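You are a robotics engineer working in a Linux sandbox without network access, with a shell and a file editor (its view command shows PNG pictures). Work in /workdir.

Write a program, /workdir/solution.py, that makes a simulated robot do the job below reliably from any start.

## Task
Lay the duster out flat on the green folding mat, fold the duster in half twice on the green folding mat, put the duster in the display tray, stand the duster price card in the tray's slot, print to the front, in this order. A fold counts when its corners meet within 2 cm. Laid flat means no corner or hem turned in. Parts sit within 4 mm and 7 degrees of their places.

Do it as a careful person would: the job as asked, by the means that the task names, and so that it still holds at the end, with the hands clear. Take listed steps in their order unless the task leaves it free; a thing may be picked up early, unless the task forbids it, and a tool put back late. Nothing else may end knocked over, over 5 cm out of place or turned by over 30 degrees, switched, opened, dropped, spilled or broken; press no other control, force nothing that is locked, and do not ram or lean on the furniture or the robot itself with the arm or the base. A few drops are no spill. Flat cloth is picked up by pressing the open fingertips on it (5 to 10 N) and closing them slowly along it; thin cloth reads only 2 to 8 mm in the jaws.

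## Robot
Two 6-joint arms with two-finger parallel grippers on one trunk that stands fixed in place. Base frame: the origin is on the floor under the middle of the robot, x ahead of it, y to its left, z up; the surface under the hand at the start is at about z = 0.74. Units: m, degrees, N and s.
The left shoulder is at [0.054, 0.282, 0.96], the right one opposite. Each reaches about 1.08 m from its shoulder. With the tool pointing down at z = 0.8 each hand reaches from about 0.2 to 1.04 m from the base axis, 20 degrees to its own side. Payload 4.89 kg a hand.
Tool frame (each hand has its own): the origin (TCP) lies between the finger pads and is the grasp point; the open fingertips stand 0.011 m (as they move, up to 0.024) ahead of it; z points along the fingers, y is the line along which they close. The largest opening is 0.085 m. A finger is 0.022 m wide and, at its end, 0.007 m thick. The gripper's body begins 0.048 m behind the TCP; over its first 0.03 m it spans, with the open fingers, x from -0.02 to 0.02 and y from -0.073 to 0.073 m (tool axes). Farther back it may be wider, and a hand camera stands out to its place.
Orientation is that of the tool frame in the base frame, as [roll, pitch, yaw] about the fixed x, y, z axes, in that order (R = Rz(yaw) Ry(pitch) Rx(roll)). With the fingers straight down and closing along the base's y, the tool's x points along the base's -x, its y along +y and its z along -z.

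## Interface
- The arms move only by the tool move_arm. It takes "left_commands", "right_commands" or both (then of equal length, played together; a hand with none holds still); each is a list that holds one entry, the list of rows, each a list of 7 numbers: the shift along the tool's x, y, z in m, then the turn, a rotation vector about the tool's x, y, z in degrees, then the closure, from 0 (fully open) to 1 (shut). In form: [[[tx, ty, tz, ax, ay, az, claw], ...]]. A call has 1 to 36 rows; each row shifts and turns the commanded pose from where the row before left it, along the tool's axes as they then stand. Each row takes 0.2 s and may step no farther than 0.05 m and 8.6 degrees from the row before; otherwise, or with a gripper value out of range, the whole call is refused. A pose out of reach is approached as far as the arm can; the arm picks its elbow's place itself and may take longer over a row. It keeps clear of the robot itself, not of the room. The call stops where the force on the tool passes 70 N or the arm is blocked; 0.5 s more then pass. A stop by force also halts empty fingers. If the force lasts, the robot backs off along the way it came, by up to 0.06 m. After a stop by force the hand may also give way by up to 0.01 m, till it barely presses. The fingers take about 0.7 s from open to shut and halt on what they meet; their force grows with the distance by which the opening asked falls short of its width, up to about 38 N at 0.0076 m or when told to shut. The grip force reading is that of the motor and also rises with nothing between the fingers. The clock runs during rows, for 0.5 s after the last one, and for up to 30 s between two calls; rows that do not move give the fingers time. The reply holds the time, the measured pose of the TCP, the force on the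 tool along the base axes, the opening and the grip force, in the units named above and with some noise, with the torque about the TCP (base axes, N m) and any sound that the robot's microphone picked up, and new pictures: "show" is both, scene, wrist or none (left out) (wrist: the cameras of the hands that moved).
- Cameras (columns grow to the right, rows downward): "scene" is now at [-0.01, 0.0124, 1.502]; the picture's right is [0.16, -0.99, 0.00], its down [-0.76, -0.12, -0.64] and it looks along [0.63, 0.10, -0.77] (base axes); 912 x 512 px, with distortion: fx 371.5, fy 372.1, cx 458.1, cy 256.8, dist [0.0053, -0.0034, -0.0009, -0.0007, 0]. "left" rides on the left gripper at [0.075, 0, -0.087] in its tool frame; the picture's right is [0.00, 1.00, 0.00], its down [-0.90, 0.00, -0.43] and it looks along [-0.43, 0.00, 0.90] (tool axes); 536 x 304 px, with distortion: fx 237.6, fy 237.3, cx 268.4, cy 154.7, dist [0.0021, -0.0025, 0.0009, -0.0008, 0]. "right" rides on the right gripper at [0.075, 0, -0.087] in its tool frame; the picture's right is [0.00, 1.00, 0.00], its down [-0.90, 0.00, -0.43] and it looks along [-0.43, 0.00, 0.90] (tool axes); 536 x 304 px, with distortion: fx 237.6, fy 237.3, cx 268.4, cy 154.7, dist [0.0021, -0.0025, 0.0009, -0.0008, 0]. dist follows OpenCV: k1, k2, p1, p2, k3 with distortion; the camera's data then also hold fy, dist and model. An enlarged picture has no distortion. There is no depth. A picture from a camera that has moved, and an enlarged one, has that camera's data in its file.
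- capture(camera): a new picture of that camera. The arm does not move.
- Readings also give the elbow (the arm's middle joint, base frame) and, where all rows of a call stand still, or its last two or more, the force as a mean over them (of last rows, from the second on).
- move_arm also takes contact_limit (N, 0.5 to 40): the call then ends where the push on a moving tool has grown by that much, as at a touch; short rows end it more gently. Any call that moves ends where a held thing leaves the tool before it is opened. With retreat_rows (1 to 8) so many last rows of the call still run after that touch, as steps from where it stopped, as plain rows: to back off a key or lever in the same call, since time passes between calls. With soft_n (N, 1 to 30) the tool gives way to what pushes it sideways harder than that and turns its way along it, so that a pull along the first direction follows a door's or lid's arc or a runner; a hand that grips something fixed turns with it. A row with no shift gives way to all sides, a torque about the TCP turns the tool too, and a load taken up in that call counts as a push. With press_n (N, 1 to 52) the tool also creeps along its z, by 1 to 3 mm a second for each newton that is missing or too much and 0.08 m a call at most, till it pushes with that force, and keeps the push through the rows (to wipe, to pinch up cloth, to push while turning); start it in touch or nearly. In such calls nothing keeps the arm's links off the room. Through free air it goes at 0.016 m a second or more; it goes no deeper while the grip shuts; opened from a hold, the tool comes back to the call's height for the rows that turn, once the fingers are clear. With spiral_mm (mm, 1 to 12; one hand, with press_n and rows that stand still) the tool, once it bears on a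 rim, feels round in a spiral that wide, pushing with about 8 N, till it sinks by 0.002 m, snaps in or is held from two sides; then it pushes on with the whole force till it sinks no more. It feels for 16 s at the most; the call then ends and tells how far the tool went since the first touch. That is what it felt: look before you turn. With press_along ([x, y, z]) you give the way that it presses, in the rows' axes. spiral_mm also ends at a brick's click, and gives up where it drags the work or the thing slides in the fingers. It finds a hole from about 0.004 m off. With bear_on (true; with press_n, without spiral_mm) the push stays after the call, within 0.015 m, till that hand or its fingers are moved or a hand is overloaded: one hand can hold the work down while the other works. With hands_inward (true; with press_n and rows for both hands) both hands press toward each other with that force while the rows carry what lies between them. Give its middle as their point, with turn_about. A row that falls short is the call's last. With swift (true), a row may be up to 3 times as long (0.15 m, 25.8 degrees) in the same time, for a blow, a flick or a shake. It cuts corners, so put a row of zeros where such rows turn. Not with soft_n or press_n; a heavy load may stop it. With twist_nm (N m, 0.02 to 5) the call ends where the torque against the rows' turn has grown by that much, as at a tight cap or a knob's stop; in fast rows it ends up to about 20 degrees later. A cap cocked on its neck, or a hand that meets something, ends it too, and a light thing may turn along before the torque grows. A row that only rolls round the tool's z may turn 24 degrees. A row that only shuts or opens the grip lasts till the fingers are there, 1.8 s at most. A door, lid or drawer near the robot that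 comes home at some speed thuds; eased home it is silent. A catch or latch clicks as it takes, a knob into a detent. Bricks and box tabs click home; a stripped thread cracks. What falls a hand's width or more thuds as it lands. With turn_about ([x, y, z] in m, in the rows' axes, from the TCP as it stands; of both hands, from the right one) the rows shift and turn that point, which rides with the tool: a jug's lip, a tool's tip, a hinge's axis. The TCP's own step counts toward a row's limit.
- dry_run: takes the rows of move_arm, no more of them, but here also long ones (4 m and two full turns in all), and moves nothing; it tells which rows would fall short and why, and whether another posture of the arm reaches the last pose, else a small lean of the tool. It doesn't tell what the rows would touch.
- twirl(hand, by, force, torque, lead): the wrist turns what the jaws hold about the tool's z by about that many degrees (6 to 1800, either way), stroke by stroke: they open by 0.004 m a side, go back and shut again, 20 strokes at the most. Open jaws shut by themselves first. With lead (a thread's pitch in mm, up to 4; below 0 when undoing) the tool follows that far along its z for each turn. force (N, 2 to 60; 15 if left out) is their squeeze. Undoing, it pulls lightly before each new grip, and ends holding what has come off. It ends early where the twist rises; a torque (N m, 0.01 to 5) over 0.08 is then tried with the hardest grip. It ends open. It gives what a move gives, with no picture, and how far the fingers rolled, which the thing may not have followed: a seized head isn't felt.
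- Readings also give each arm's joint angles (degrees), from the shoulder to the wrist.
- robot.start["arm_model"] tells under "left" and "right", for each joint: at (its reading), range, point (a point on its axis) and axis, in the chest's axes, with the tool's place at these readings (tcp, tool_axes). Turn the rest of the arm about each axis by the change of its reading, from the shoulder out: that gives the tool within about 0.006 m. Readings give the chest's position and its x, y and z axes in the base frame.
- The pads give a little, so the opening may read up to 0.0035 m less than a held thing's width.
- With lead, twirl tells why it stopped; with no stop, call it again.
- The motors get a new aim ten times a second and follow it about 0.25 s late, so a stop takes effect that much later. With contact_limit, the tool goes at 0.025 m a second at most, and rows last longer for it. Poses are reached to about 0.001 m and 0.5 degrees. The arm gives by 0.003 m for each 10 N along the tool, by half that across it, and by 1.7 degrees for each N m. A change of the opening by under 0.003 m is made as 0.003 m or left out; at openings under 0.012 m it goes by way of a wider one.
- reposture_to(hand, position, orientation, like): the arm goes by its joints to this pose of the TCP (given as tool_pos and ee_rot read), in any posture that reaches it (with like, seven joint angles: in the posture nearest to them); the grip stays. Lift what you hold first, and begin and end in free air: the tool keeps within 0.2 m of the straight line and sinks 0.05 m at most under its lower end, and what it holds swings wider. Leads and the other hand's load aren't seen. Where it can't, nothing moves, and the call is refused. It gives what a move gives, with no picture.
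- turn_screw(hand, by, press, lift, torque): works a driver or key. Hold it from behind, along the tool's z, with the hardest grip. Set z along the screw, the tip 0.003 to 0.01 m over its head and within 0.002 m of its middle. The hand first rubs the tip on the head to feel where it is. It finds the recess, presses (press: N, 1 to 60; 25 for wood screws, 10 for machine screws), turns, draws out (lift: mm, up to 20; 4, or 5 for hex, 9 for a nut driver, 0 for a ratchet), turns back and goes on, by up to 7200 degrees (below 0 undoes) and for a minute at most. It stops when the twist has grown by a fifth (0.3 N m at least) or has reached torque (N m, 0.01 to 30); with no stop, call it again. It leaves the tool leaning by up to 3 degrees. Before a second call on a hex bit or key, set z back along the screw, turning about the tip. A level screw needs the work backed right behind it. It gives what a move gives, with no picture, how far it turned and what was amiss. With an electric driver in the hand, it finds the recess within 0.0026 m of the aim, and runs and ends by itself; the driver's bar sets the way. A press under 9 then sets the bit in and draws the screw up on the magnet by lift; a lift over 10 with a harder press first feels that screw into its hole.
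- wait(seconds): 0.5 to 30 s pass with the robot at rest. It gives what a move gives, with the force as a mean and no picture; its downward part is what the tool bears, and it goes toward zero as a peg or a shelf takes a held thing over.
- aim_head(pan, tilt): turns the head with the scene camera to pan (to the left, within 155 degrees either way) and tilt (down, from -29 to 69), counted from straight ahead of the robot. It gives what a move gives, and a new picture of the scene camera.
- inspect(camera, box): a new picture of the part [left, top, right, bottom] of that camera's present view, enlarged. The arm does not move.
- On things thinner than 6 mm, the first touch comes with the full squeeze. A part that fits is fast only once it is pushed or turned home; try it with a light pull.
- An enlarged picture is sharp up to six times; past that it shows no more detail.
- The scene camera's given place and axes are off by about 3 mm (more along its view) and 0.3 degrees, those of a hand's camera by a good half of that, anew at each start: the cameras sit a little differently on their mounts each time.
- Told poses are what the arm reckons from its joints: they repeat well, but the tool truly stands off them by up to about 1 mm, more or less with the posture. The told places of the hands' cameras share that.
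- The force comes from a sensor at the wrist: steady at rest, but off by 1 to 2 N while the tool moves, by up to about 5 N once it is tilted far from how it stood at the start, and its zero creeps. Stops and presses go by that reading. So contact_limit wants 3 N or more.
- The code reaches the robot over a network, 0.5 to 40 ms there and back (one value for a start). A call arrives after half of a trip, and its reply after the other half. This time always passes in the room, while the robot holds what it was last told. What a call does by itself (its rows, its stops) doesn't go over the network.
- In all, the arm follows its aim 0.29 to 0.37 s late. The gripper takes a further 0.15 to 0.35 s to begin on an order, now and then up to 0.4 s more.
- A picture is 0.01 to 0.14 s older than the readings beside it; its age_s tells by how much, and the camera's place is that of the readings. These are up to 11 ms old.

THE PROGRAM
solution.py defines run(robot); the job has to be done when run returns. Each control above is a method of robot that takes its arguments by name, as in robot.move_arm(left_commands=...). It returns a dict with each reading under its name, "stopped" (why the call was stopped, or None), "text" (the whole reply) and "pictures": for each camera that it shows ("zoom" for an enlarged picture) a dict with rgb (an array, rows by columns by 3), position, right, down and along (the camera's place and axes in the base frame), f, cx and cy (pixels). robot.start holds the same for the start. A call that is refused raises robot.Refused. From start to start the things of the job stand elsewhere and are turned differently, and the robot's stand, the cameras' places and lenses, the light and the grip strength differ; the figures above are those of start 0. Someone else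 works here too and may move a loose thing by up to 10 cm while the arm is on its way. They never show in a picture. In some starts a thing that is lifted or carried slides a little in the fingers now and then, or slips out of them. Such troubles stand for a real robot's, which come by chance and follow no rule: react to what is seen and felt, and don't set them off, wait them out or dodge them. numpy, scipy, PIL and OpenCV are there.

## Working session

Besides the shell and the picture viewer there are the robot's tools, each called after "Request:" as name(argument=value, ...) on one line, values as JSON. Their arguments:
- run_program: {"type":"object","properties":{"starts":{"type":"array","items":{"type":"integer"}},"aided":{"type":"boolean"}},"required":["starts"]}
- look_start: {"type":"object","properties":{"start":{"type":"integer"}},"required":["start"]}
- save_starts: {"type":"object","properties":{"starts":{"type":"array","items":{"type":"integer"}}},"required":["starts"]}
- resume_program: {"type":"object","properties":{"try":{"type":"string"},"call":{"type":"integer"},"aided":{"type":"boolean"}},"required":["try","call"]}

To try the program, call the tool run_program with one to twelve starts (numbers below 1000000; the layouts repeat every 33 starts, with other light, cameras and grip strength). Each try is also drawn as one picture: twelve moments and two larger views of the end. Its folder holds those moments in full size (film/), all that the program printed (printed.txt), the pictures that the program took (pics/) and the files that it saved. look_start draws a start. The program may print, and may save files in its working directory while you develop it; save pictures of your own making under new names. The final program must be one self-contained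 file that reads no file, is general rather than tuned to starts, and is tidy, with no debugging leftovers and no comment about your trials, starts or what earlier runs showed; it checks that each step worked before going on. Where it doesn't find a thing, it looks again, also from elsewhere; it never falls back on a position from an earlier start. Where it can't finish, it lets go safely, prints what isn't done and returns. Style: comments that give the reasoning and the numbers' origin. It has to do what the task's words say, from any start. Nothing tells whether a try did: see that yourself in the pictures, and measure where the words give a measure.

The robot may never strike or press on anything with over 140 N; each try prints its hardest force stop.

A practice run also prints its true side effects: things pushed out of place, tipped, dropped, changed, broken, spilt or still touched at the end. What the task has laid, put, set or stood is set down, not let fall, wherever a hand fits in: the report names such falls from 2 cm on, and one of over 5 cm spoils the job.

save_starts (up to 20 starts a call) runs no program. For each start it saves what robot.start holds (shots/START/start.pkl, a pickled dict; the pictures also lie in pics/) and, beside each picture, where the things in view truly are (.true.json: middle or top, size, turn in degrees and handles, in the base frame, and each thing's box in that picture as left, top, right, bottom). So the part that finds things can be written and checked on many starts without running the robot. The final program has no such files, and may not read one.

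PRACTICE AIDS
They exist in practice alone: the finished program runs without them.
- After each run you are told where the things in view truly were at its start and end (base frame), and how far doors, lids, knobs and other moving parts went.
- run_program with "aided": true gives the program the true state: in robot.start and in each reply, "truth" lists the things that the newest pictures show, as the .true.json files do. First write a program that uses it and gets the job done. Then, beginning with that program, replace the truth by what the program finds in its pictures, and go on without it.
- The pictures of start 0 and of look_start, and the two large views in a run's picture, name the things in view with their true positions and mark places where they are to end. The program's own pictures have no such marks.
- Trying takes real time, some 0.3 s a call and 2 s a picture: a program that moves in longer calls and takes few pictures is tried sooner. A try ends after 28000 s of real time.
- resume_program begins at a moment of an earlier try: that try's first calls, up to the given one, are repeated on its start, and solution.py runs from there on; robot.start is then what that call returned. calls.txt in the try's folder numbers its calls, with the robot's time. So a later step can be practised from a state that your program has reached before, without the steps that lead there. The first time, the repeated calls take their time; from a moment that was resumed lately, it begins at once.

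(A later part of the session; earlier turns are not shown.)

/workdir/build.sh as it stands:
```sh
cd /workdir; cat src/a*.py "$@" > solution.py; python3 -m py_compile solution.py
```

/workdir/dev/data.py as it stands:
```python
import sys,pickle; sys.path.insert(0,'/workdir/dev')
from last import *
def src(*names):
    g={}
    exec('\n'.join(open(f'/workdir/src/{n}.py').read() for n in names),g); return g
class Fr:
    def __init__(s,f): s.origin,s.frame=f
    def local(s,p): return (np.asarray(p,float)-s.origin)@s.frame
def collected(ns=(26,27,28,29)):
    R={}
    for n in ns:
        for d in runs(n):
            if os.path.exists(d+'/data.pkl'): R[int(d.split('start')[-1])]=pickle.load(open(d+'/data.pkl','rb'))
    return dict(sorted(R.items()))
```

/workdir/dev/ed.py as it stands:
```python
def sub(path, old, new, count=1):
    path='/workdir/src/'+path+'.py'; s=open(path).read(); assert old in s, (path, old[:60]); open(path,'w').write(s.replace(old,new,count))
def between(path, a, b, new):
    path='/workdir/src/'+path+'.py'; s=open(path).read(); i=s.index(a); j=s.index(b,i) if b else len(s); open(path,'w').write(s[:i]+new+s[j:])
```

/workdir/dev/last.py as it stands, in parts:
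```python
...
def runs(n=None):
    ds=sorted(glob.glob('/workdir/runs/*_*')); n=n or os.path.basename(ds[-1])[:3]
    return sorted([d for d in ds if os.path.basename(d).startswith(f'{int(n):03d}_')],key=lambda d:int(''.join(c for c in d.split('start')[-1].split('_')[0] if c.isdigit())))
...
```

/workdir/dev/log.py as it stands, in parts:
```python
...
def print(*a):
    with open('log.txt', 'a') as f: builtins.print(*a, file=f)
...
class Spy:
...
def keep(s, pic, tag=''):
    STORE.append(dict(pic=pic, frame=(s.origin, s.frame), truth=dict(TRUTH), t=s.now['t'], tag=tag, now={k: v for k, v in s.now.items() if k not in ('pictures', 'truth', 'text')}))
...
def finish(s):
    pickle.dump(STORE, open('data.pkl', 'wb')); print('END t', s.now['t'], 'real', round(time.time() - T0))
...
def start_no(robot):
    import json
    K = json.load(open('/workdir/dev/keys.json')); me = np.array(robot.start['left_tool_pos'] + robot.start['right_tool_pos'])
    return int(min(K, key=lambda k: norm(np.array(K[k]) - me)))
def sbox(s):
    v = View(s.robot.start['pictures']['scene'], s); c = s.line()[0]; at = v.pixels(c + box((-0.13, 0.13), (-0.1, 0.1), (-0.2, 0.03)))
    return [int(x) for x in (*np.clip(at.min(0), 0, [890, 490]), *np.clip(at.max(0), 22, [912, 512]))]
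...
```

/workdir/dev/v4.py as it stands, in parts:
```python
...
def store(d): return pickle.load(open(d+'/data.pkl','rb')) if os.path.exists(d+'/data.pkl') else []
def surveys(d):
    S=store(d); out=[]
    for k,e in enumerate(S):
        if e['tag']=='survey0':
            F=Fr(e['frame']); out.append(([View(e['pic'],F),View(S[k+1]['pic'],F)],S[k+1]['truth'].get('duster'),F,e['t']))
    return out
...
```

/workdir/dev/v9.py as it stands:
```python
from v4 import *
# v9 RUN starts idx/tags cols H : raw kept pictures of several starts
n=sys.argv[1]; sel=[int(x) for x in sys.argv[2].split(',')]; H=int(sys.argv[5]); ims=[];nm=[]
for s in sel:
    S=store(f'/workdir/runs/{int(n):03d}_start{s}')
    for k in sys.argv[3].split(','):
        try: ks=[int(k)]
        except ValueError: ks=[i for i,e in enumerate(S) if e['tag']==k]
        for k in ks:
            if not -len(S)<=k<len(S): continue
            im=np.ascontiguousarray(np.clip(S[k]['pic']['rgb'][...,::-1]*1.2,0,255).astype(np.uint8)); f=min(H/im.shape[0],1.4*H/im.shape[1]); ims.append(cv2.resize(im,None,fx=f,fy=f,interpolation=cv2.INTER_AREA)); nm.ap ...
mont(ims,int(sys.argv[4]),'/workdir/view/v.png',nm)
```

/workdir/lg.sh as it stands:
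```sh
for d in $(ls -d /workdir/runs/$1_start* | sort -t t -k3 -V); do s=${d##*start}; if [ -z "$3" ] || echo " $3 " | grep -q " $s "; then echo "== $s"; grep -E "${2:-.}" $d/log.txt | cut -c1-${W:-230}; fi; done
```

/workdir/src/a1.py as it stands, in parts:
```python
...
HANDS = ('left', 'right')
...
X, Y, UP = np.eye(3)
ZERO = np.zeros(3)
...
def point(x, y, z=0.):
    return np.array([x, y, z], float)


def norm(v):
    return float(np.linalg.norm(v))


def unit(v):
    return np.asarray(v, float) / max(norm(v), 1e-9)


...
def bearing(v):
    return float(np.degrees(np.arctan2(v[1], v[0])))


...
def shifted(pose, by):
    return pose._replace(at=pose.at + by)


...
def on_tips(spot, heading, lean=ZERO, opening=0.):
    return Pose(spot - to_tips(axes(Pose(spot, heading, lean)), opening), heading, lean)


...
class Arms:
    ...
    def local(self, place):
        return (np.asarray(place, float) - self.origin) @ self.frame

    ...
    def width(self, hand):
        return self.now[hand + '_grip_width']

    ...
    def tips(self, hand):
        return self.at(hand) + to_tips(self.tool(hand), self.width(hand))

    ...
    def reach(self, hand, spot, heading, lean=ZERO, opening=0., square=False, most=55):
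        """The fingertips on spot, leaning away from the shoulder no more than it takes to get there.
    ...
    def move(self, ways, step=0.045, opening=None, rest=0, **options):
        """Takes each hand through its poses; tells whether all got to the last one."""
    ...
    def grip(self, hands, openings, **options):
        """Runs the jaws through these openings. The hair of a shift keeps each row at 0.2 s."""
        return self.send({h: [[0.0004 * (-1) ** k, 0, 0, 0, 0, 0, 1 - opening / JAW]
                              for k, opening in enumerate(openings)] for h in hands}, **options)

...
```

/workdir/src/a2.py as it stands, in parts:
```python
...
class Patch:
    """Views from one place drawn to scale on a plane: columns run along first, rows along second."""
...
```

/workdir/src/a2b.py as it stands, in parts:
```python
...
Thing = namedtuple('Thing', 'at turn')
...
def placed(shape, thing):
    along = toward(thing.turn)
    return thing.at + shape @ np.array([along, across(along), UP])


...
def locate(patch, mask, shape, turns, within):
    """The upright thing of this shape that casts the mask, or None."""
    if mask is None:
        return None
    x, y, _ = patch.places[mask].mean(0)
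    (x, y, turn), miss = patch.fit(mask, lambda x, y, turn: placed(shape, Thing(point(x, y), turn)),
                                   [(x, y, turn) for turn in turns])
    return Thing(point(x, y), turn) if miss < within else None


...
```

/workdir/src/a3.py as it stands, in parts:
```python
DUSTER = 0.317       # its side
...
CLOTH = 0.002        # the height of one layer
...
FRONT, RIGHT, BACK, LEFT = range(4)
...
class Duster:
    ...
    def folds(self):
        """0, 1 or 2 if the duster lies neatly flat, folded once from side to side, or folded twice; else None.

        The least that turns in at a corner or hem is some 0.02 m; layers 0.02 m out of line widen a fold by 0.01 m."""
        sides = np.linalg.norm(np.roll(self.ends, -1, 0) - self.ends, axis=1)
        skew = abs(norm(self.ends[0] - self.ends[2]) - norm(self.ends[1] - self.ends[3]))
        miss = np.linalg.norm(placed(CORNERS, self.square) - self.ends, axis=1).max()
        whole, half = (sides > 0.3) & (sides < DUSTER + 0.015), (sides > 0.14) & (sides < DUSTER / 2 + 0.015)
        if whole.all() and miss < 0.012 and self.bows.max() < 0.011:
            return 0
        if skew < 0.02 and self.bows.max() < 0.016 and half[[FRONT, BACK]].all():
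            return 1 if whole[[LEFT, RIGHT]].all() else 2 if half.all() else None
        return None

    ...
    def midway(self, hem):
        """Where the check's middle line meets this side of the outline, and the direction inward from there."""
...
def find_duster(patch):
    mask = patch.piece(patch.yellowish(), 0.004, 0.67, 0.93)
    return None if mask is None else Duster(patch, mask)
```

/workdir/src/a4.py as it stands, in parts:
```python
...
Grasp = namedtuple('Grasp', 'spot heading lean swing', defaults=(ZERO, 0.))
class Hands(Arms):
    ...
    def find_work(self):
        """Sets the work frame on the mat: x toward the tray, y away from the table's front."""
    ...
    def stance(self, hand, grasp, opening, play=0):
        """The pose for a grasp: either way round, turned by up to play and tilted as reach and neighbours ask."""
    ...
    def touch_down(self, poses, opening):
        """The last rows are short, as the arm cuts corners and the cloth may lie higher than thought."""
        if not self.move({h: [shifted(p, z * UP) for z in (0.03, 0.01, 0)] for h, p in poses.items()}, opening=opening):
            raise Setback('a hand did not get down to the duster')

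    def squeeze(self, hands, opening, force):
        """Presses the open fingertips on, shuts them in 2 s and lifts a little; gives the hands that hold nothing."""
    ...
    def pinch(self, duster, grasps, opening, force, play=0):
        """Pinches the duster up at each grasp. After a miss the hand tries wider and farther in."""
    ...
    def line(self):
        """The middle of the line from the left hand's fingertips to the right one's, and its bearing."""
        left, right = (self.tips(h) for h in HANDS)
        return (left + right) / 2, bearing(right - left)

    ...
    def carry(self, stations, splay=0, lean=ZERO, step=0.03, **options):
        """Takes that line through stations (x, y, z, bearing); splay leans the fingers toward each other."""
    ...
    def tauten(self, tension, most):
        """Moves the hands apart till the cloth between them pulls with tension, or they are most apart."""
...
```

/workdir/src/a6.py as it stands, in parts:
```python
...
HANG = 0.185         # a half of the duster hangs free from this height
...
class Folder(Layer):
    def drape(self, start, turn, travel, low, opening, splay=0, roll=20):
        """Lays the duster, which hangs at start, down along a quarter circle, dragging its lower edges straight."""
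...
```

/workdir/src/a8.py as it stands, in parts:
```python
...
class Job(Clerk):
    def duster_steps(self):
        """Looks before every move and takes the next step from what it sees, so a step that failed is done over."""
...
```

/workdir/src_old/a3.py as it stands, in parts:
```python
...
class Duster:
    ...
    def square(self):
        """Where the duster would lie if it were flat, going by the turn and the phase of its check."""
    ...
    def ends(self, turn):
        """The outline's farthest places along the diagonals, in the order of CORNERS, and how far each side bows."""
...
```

View /workdir/view/v.png

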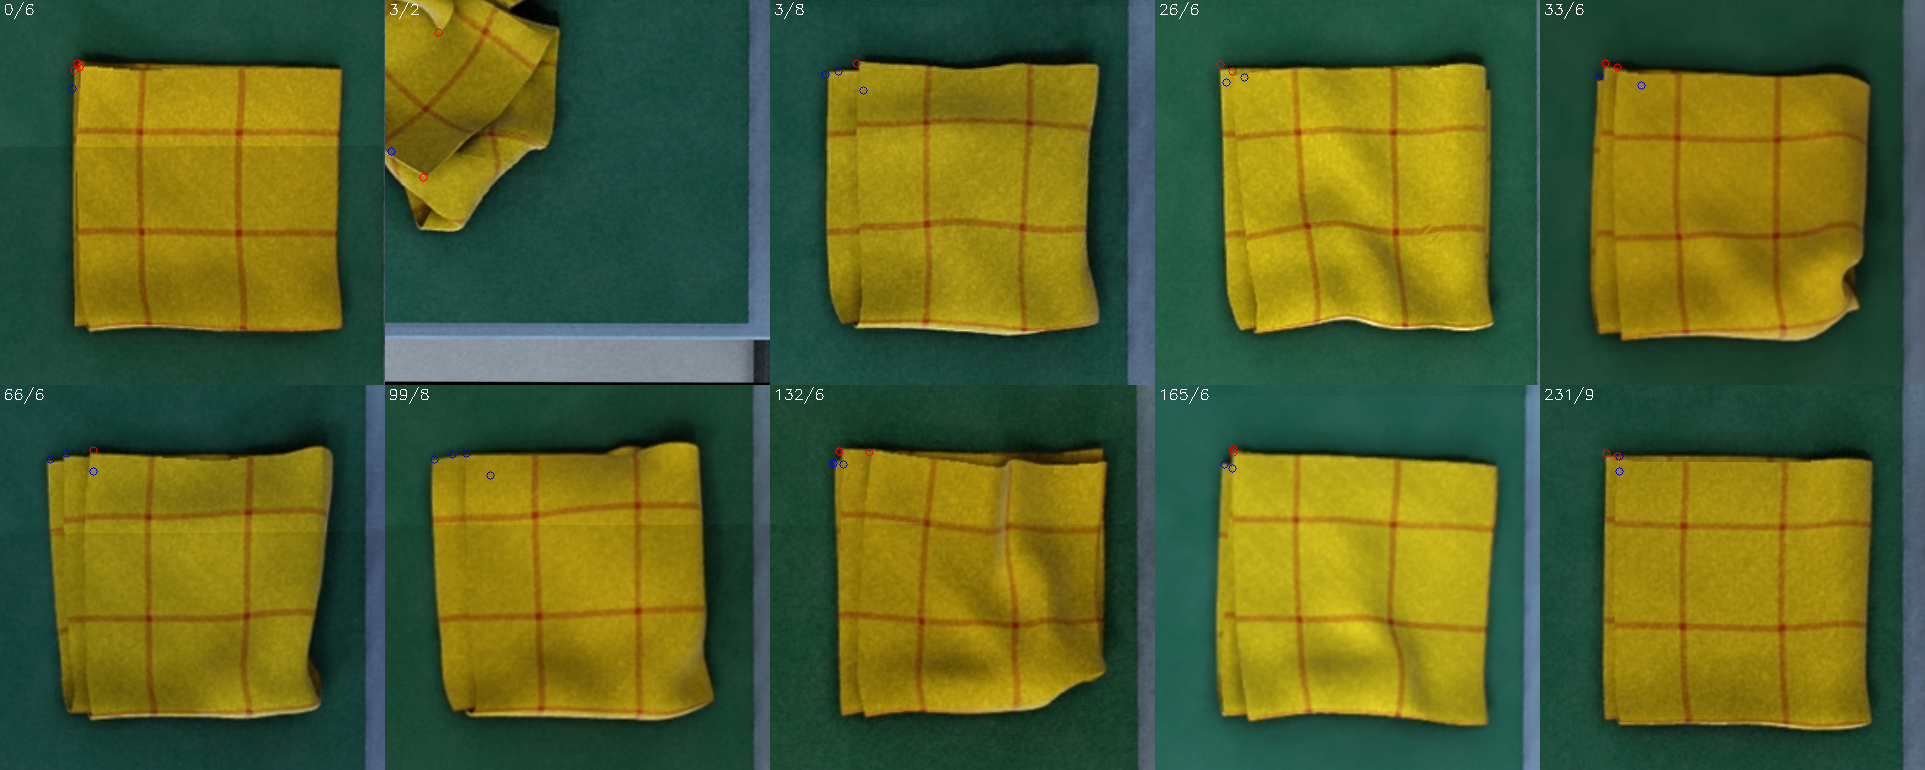

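```bash
cd /workdir/dev; cat > t11.py <<'E'
from v4 import *
import sys
np.set_printoptions(linewidth=200)
for d in runs(sys.argv[1]):
    S=store(d)
    for k,e in enumerate(S):
        if e['tag']=='hang2':
            F=Fr(e['frame']); o=F.local(e['truth']['duster']['own_corners'])
            L,R=(F.local(e['now'][h+'_tool_pos']) for h in HANDS)
            nx=[x for x in S[k:] if x['tag']=='survey1']
            m=(L+R)/2
            print(d.split('start')[-1],'span',round(norm(R-L),3),'hang',*((o-m)*1000).round().astype(int), '| laid', *(((F.local(nx[0]['truth']['duster']['own_corners'])-m*[1,0,0])*1000).round().astype(int) if nx else []))
E
python3 t11.py 45; python3 v9.py 45 0,3,26,33,66,99,132,165,231 hang2 5 380
```

```text
0 span 0.158 hang [ -82   -2 -167] [ -77   10 -167] [ -78   15 -160] [ -75   -5 -163] | laid [-82  47   6] [-80  50   7] [-79  46  15] [-82  38   1]
3 span 0.142 hang [ -50  -17 -161] [ -56   38 -153] [ -81    7 -165] [ -78  -26 -164] | laid [-55  35   1] [-60  48   9] [-79  44   2] [-71  46   1]
26 span 0.14 hang [ -91   -6 -156] [ -89   17 -160] [ -77   18 -155] [ -77   -8 -159] | laid [-85  37   3] [-88  46   7] [-81  42   7] [-74  40   1]
33 span 0.146 hang [ -84   -6 -165] [ -67   24 -166] [ -58   27 -159] [ -55   -8 -163] | laid [-79  43   4] [-76  49   7] [-69  45  13] [-54  38   1]
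66 span 0.137 hang [ -88  -13 -165] [ -70   21 -166] [ -50   24 -162] [ -54  -14 -163] | laid [-85  46   4] [-75  49   5] [-59  49  10] [-58  39   1]
99 span 0.144 hang [ -65  -25 -156] [ -85  -19 -163] [ -92   11 -162] [ -70   11 -152] | laid [-56  33   1] [-78  46   1] [-89  43   1] [-70  45   5]
132 span 0.14 hang [ -78    4 -162] [ -71   25 -161] [ -47   30 -157] [ -69    1 -163] | laid [-81  37   5] [-77  44   8] [-60  42  12] [-74  38   1]
165 span 0.14 hang [ -85   -1 -164] [ -74    8 -169] [ -79   10 -162] [ -71   -5 -163] | laid [-79  42   5] [-73  50   6] [-73  47   9] [-74  41   1]
231 span 0.145 hang [ -67  -23 -161] [ -71  -22 -169] [ -75   13 -167] [ -68   10 -162] | laid [-68  41   1] [-68  49   3] [-75  50   6] [-69  48   7]
```

View /workdir/view/v.png

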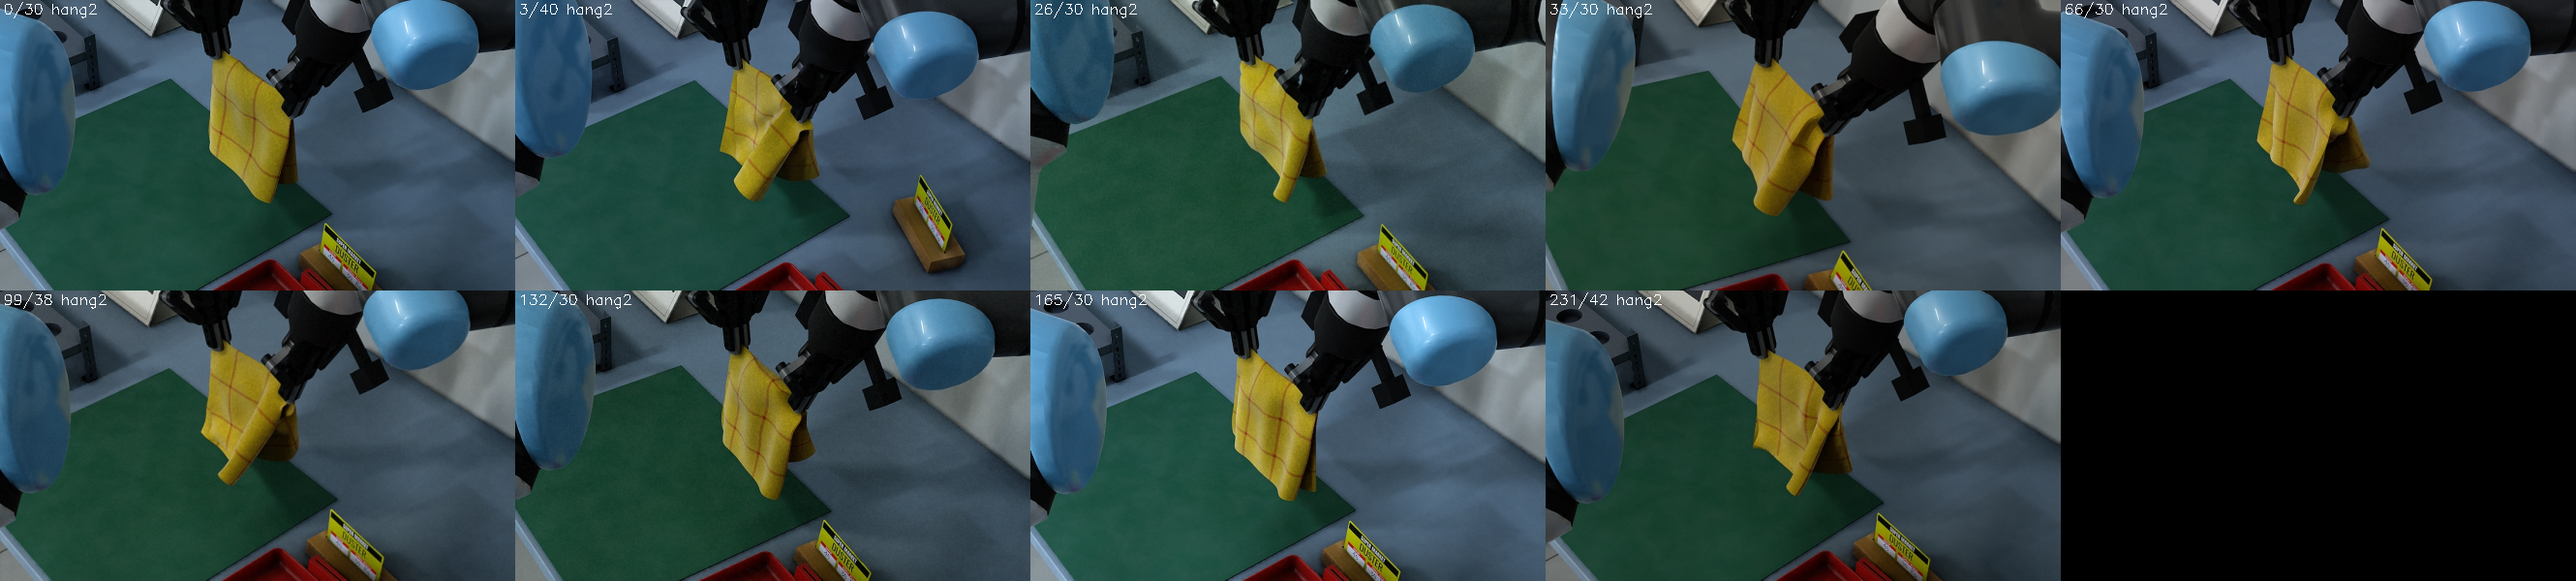

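```bash
cd /workdir; sh lg.sh 045 'SURVEY' "32 198 2" | cut -c1-190; cd dev; python3 v4.py 45 3,4,5,6,7,8 6 2,32,198 0.0014
```

```text
== 2
SURVEY 4 call 5 t 3.5 folds None area 0.37 at [ -8 140] 43.0 sides [241 128 167 196] bows [27  9 16 31] | open 0.4 top 62 true [116 160 245 128]
SURVEY 9 call 25 t 41.9 folds None area 0.85 at [-15   2] -2.0 sides [314 310 278 281] bows [14  3 19 20] miss [15  6 19 30] | open 0.89 top 28 true [317 302 253 260]
SURVEY 14 call 41 t 76.7 folds None area 0.78 at [ 19 -83] 2.0 sides [296 259 292 254] bows [ 5  2  3 21] | open 0.83 top 19 true [297 266 284 248]
SURVEY 17 call 49 t 93.4 folds None area 0.97 at [ 2 -1] 3.0 sides [312 318 280 321] bows [ 2  1  5 22] miss [ 1  4  2 35] | open 0.98 top 18 true [314 317 272 292]
SURVEY 22 call 68 t 133.3 folds None area 0.79 at [-12 -85] 3.0 sides [297 257 296 242] bows [ 8 20  7  3] | open 0.83 top 7 true [257 305 255 296]
SURVEY 25 call 76 t 150.3 folds None area 0.99 at [10 -7] 1.0 sides [315 286 313 315] bows [ 1  4 30  2] miss [ 2  5 28  2] | open 1.0 top 13 true [316 316 284 291]
SURVEY 30 call 90 t 188.3 folds None area 0.65 at [ 20 -92] -7.0 sides [248 255 249 259] bows [14  6  8  4] | open 0.68 top 21 true [230 273 243 225]
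SURVEY 33 call 98 t 205.5 folds None area 0.83 at [  1 -12] -4.0 sides [272 294 248 316] bows [ 4 10 15  2] | open 0.85 top 27 true [275 316 239 232]
SURVEY 38 call 115 t 242.4 folds None area 0.6 at [  15 -113] -4.0 sides [297 177 300 197] bows [12 11  8  3] | open 0.64 top 19 true [244 301 214 273]
== 32
SURVEY 4 call 5 t 3.4 folds None area 0.38 at [-18 103] 41.0 sides [253 199  88 213] bows [33  4 10 22] | open 0.37 top 51 true [109 144 231 126]
SURVEY 9 call 23 t 40.8 folds None area 0.75 at [-6 18] 0.0 sides [256 303 241 300] bows [ 8  9 21 10] | open 0.76 top 35 true [199 305 223 276]
SURVEY 14 call 38 t 75.4 folds None area 0.61 at [ -6 -89] 2.0 sides [239 234 268 240] bows [15  7  7  6] | open 0.64 top 19 true [184 243 231 261]
SURVEY 17 call 46 t 92.3 folds None area 0.83 at [ 8 -8] 3.0 sides [254 315 269 313] bows [3 3 4 7] | open 0.84 top 22 true [216 316 253 284]
SURVEY 22 call 63 t 131.8 folds None area 0.79 at [ 19 -85] -4.0 sides [299 240 309 256] bows [7 9 9 2] | open 0.82 top 10 true [273 304 258 310]
SURVEY 25 call 71 t 148.6 folds 0 area 1.0 at [ 0 -4] 0.0 sides [316 315 310 315] bows [2 5 5 2] miss [4 6 5 3] | open 1.0 top 7 true [315 317 315 310]
SURVEY 30 call 90 t 188.7 folds None area 0.51 at [101 -21] 0.0 sides [157 320 135 319] bows [ 2 18  2  5] | open 0.52 top 19 true [  4 319   9 310]
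SURVEY 35 call 107 t 229.1 folds None area 0.41 at [-5 77] -1.0 sides [319 130 306 151] bows [15  4 30 14] | open 0.42 top 27 true [ 27 292   5 299]
SURVEY 40 call 126 t 268.5 folds None area 0.39 at [ 17 101] 12.0 sides [313  68 279 157] bows [23  4 12  9] | open 0.39 top 46 true [ 24 314  54 273]
== 198
SURVEY 4 call 5 t 3.5 folds None area 0.38 at [-41 102] 33.0 sides [245 125 182 205] bows [25  9 22 14] | open 0.41 top 62 true [114 150 282 153]
SURVEY 9 call 25 t 44.7 folds None area 0.87 at [-6 -1] -3.0 sides [313 299 291 290] bows [11  9 20  7] miss [ 5 18 20 23] | open 0.9 top 28 true [318 288 282 293]
SURVEY 14 call 41 t 77.3 folds None area 0.78 at [  6 -83] -2.0 sides [298 246 313 254] bows [5 3 5 3] | open 0.83 top 13 true [308 261 314 271]
SURVEY 17 call 49 t 94.2 folds 0 area 0.99 at [ 0 -3] 0.0 sides [315 317 312 316] bows [3 3 5 3] miss [2 4 1 4] | open 1.0 top 11 true [318 316 313 318]
SURVEY 22 call 67 t 138.6 folds None area 0.5 at [103 -15] 0.0 sides [156 319 137 320] bows [ 2 11  6  6] | open 0.51 top 22 true [315  11 317   2]
SURVEY 27 call 84 t 180.4 folds None area 0.52 at [-44  43] -9.0 sides [211 290 299 136] bows [26 26 11 10] | open 0.54 top 37 true [303 281 279  23]
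SURVEY 32 call 115 t 240.3 folds None area 0.54 at [13 26] 19.0 sides [123 263 300 241] bows [ 4 10 24 52] | open 0.54 top 29 true [309 247 245  40]
SURVEY 37 call 136 t 284.1 folds None area 0.37 at [-40  88] -37.0 sides [285 263 332  18] bows [34  7 49  4] | open 0.39 top 31 true [231 241 271 140]
SURVEY 42 call 155 t 329.8 folds None area 0.39 at [44 91] 38.0 sides [290  14 342 290] bows [13  1 33 10] | open 0.4 top 34 true [206 280 273 132]
```

View /workdir/view/v.png

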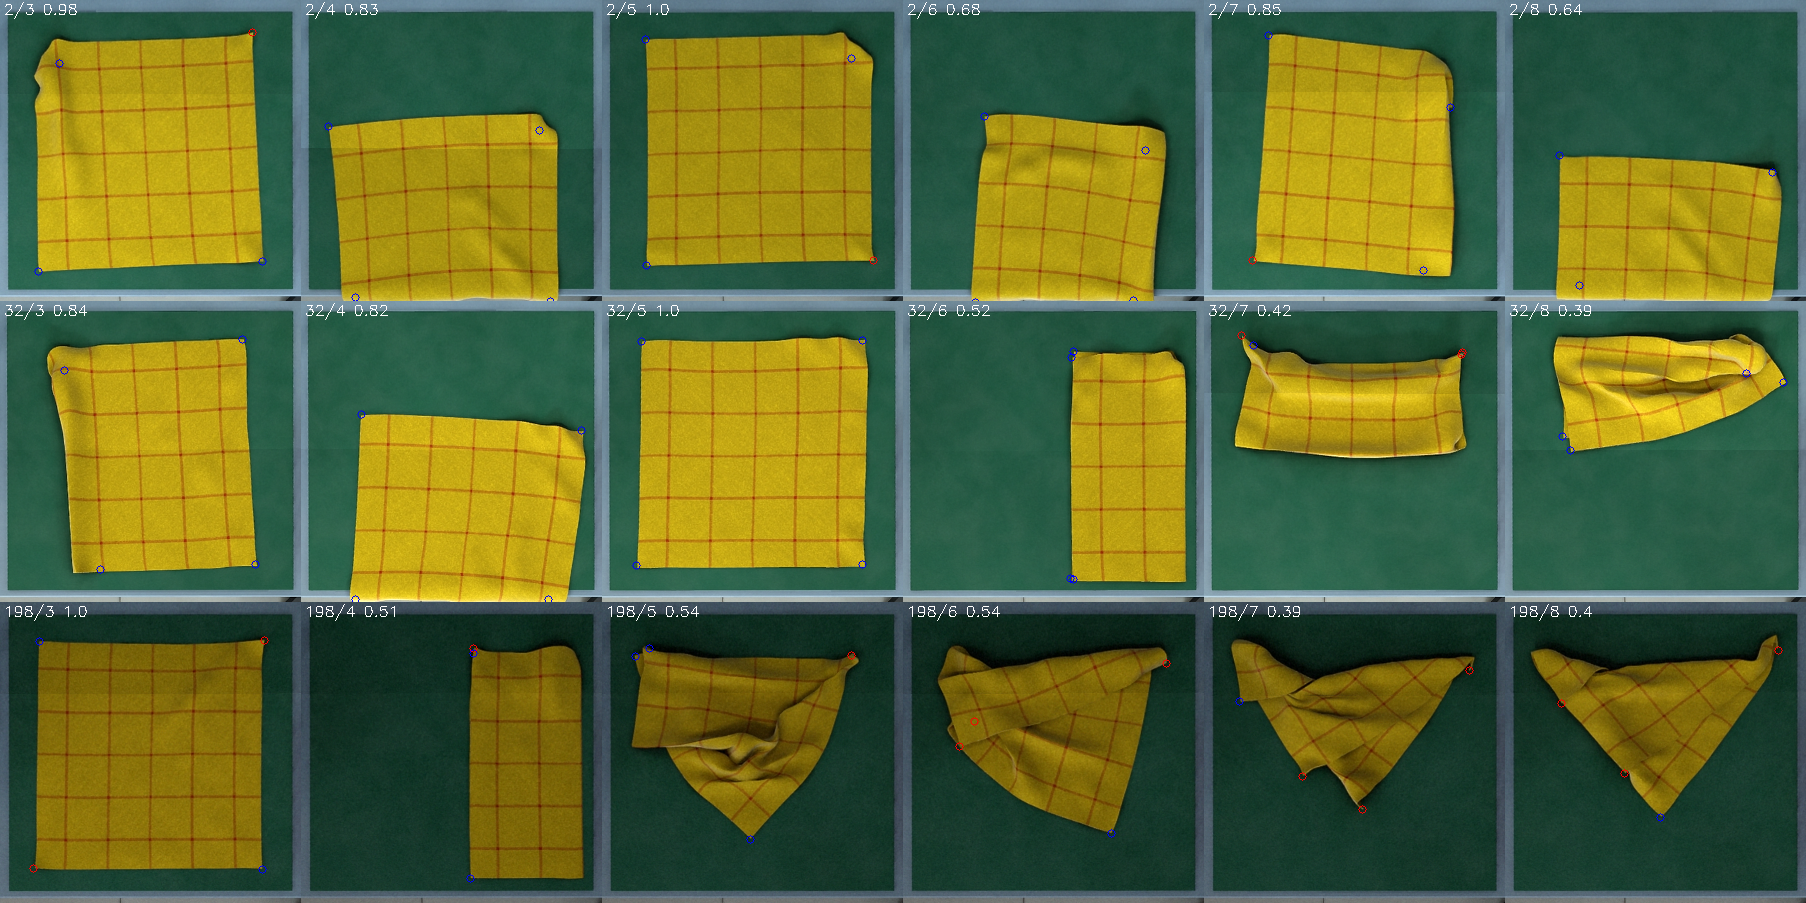

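```bash
cd /workdir/dev; cat > t12.py <<'E'
from ed import *
between('a3', "        if skew < 0.02 and self.bows.max() < 0.016", "        return None\n\n    def red_line", """        # Folded, the cloth fills the box round it; only the ends of a fold may be rounded.
        flat = placed(self.rim - self.square.at, Thing(ZERO, -self.square.turn))[:, :2]
        low, high = np.percentile(flat, (8, 92), axis=0)
        half, whole = abs(high - low - DUSTER / 2 + 0.002) < 0.012, abs(high - low - DUSTER) < 0.012
        if half[0] and self.area > 0.93 * np.prod(high - low) and self.bows[LEFT] < 0.012:
            return 1 if whole[1] else 2 if half[1] else None
""")
sub('a3', "        skew = abs(norm(self.ends[0] - self.ends[2]) - norm(self.ends[1] - self.ends[3]))\n", "")
sub('a3', "        whole, half = (sides > 0.3) & (sides < DUSTER + 0.015), (sides > 0.14) & (sides < DUSTER / 2 + 0.015)\n        if whole.all() and", "        if sides.min() > 0.3 and sides.max() < DUSTER + 0.015 and")
E
python3 t12.py
cat > k4.py <<'E'
STARTS = [0, 264, 297, 26, 330, 33, 66, 99, 132, 165, 198, 231]
def snap(s, tag, hands=()):
    for h in hands: keep(s, s.robot.capture(camera=h)['pictures'][h], tag + h[0])
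    keep(s, s.robot.inspect(camera='scene', box=s.sbox())['pictures']['zoom'], tag)
class Dev(Job):
    def fold_again(self, duster):
        (edge, inward), (loop, _) = duster.midway(LEFT), duster.midway(RIGHT)
        inward = unit(loop - edge); h, d, press = P['v']
        opening = 0.04 if press else 0.06
        spot = edge + d * inward + 0.004 * UP
        pose = self.stance('left', Grasp(spot, bearing(inward), 18 * inward), opening)
        self.move({'left': [shifted(pose, 0.09 * UP - 0.06 * inward)]}, opening=opening)
        self.pinch(duster, {'right': Grasp(loop - 0.005 * inward + 0.005 * UP, bearing(-inward), -10 * inward)}, 0.055, 7)
        L = 0.155; top = edge + np.sqrt(L ** 2 - h ** 2) * inward + (h - 0.008) * UP
        self.move({'right': [self.reach('right', top, self.pose('right').heading, -25 * inward)]}, step=0.015, rest=1)
        keep(self, self.robot.capture(camera='left')['pictures']['left'], 'ridge')
        if press:
            self.touch_down({'left': pose}, opening); self.squeeze(['left'], opening, 4)
        else:
            pose = on_tips(spot, pose.heading, pose.lean)
            self.touch_down({'left': pose}, opening); self.grip(['left'], list(np.linspace(opening, 0, 8)) + [0] * 3)
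        print(' squeeze', [self.width(x) for x in HANDS])
        keep(self, self.robot.capture(camera='left')['pictures']['left'], 'taken')
        span = norm(self.tips('left') - self.tips('right')); (x, y, _), turn = self.line()
        self.grips = {x: self.pose(x).heading - turn for x in HANDS}; self.span = span - 0.004
        self.carry([(x, y, max(h, 0.06), turn)], 18, step=0.015)
        self.tauten(1.2, self.span + 0.02)
        for x in HANDS: keep(self, self.robot.capture(camera=x)['pictures'][x], 'lift2')
        (x, y, _), turn = self.line()
        start = point(0.095 + d / 2 - 0.005, 0.12)
        self.carry([(x, y, HANG, turn), (*start[:2], HANG, 0)], 18, step=0.025, rest=3)
        snap(self, 'hang2')
        self.drape(start, 0, start[1] + 0.093, 0.012, 0.04, 18)
def run(robot):
    s = Dev(Spy(robot)); k = STARTS.index(start_no(robot)); P['stop'] = 1; P['moves'] = 8
    P['v'] = ((0.04, 0.07, 0.1)[k % 3], (0.025, 0.045)[k // 3 % 2], k // 6); print('variant', *P['v'])
    try:
        s.find_work(); s.duster_steps()
    except Exception as e:
        print('FAIL', traceback.format_exc()[-500:])
    finish(s)
E
cd ..; sh build.sh dev/log.py dev/k4.py; cd dev; cat v2.py | head -20; cat > t13.py <<'E'
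from v4 import *
for n in sys.argv[1].split(','):
  for d in runs(n):
    o=[]
    for v,t,F,tt in surveys(d):
        if t and 0.2<t['lies_open']<0.56:
            c=F.local(t['own_corners']); D=np.linalg.norm(c[:,None]-c,axis=-1); g=np.sort(D,1)[:,1].max() if D.max()>0.1 else D.max()
            u=find_duster(Patch(v, point(0, 0.03, CLOTH), 0.32))
            if u and (g<0.05 or u.folds()): o.append(f"{u.folds()}:{g*1000:.0f}")
    print(d.split('/')[-1],*o)
E
python3 t13.py 44,45
```

```text
from data import *
globals().update(src('a1','a2','a2b','a3'))
def draw(d,v,t=None,F=None,half=(0.165,0.13),c=None,pitch=0.001):
    c=d.middle if c is None else c
    P=Patch(v,point(c[0],c[1],0.002),half,pitch,X,-Y); im=np.ascontiguousarray(np.clip(P.rgb[...,::-1]*1.3,0,255).astype(np.uint8))
    px=lambda q:tuple(int(round(x)) for x in (q-P.corner)@np.linalg.pinv(P.steps))
    for q in d.rim[::2]: cv2.circle(im,px(q),0,(255,255,255),1)
    for k in d.corners(): cv2.putText(im,'%d'%(k.merit*100),px(k.at),0,0.4,(255,255,255),1); cv2.circle(im,px(k.at),2,(255,255,0),-1)
    a,b=d.handles(); cv2.line(im,px(a.at),px(b.at),(255,0,255),1)
    if t:
        for k,p in enumerate(F.local(t['own_corners'])): cv2.circle(im,px(v[0].moved(p,0.002*UP,UP)),5,(255,0,0) if p[2]<0.006 else (0,0,255),1)
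    return im
if __name__=='__main__':
    ims=[];nm=[]
    for s,D in collected().items():
        F=Fr(D['frame']); v=[View(D['surveyzoom']['pic'],F)]; t=D['survey']['truth'].get('duster') or D['surveyzoom']['truth']['duster']
        d=find_duster(Patch(v,point(0,0.03,0.002),0.28)); ims.append(draw(d,v,t,F)); nm.append(str(s))
    mont(ims[:16],4,'/workdir/view/v.png',nm[:16]); mont(ims[16:],4,'/workdir/view/v2.png',nm[16:])
044_start0 1:5 1:10 1:11 2:13
044_start2 1:5 1:9 1:10 1:10 1:10 1:10 1:10 2:21
044_start3 1:2 1:8 1:9 1:9 1:10 1:10 1:10 2:36
044_start5 1:4 1:5 1:6 2:24
044_start7 1:49 1:44 1:39 None:49
044_start10 1:10 1:12 None:21
044_start11 1:6 1:10 1:10 None:11
044_start17
044_start26 1:7 1:13 2:16
044_start27 1:4 1:7 1:9 2:19
044_start30 1:16
044_start32 1:12 1:16 None:41
045_start0 1:8 1:13 2:16
045_start2
045_start3 1:9 1:12 2:25
045_start26 1:6 1:13 2:16
045_start32 1:9 None:27
045_start33 1:6 1:11 2:26
045_start66 1:10 1:12 2:27
045_start99 1:9 1:10 2:35
045_start132 1:10 1:12 2:23
045_start165 1:6 1:12 2:10
045_start198 1:11
045_start231 1:6 1:5 1:8 2:13
```

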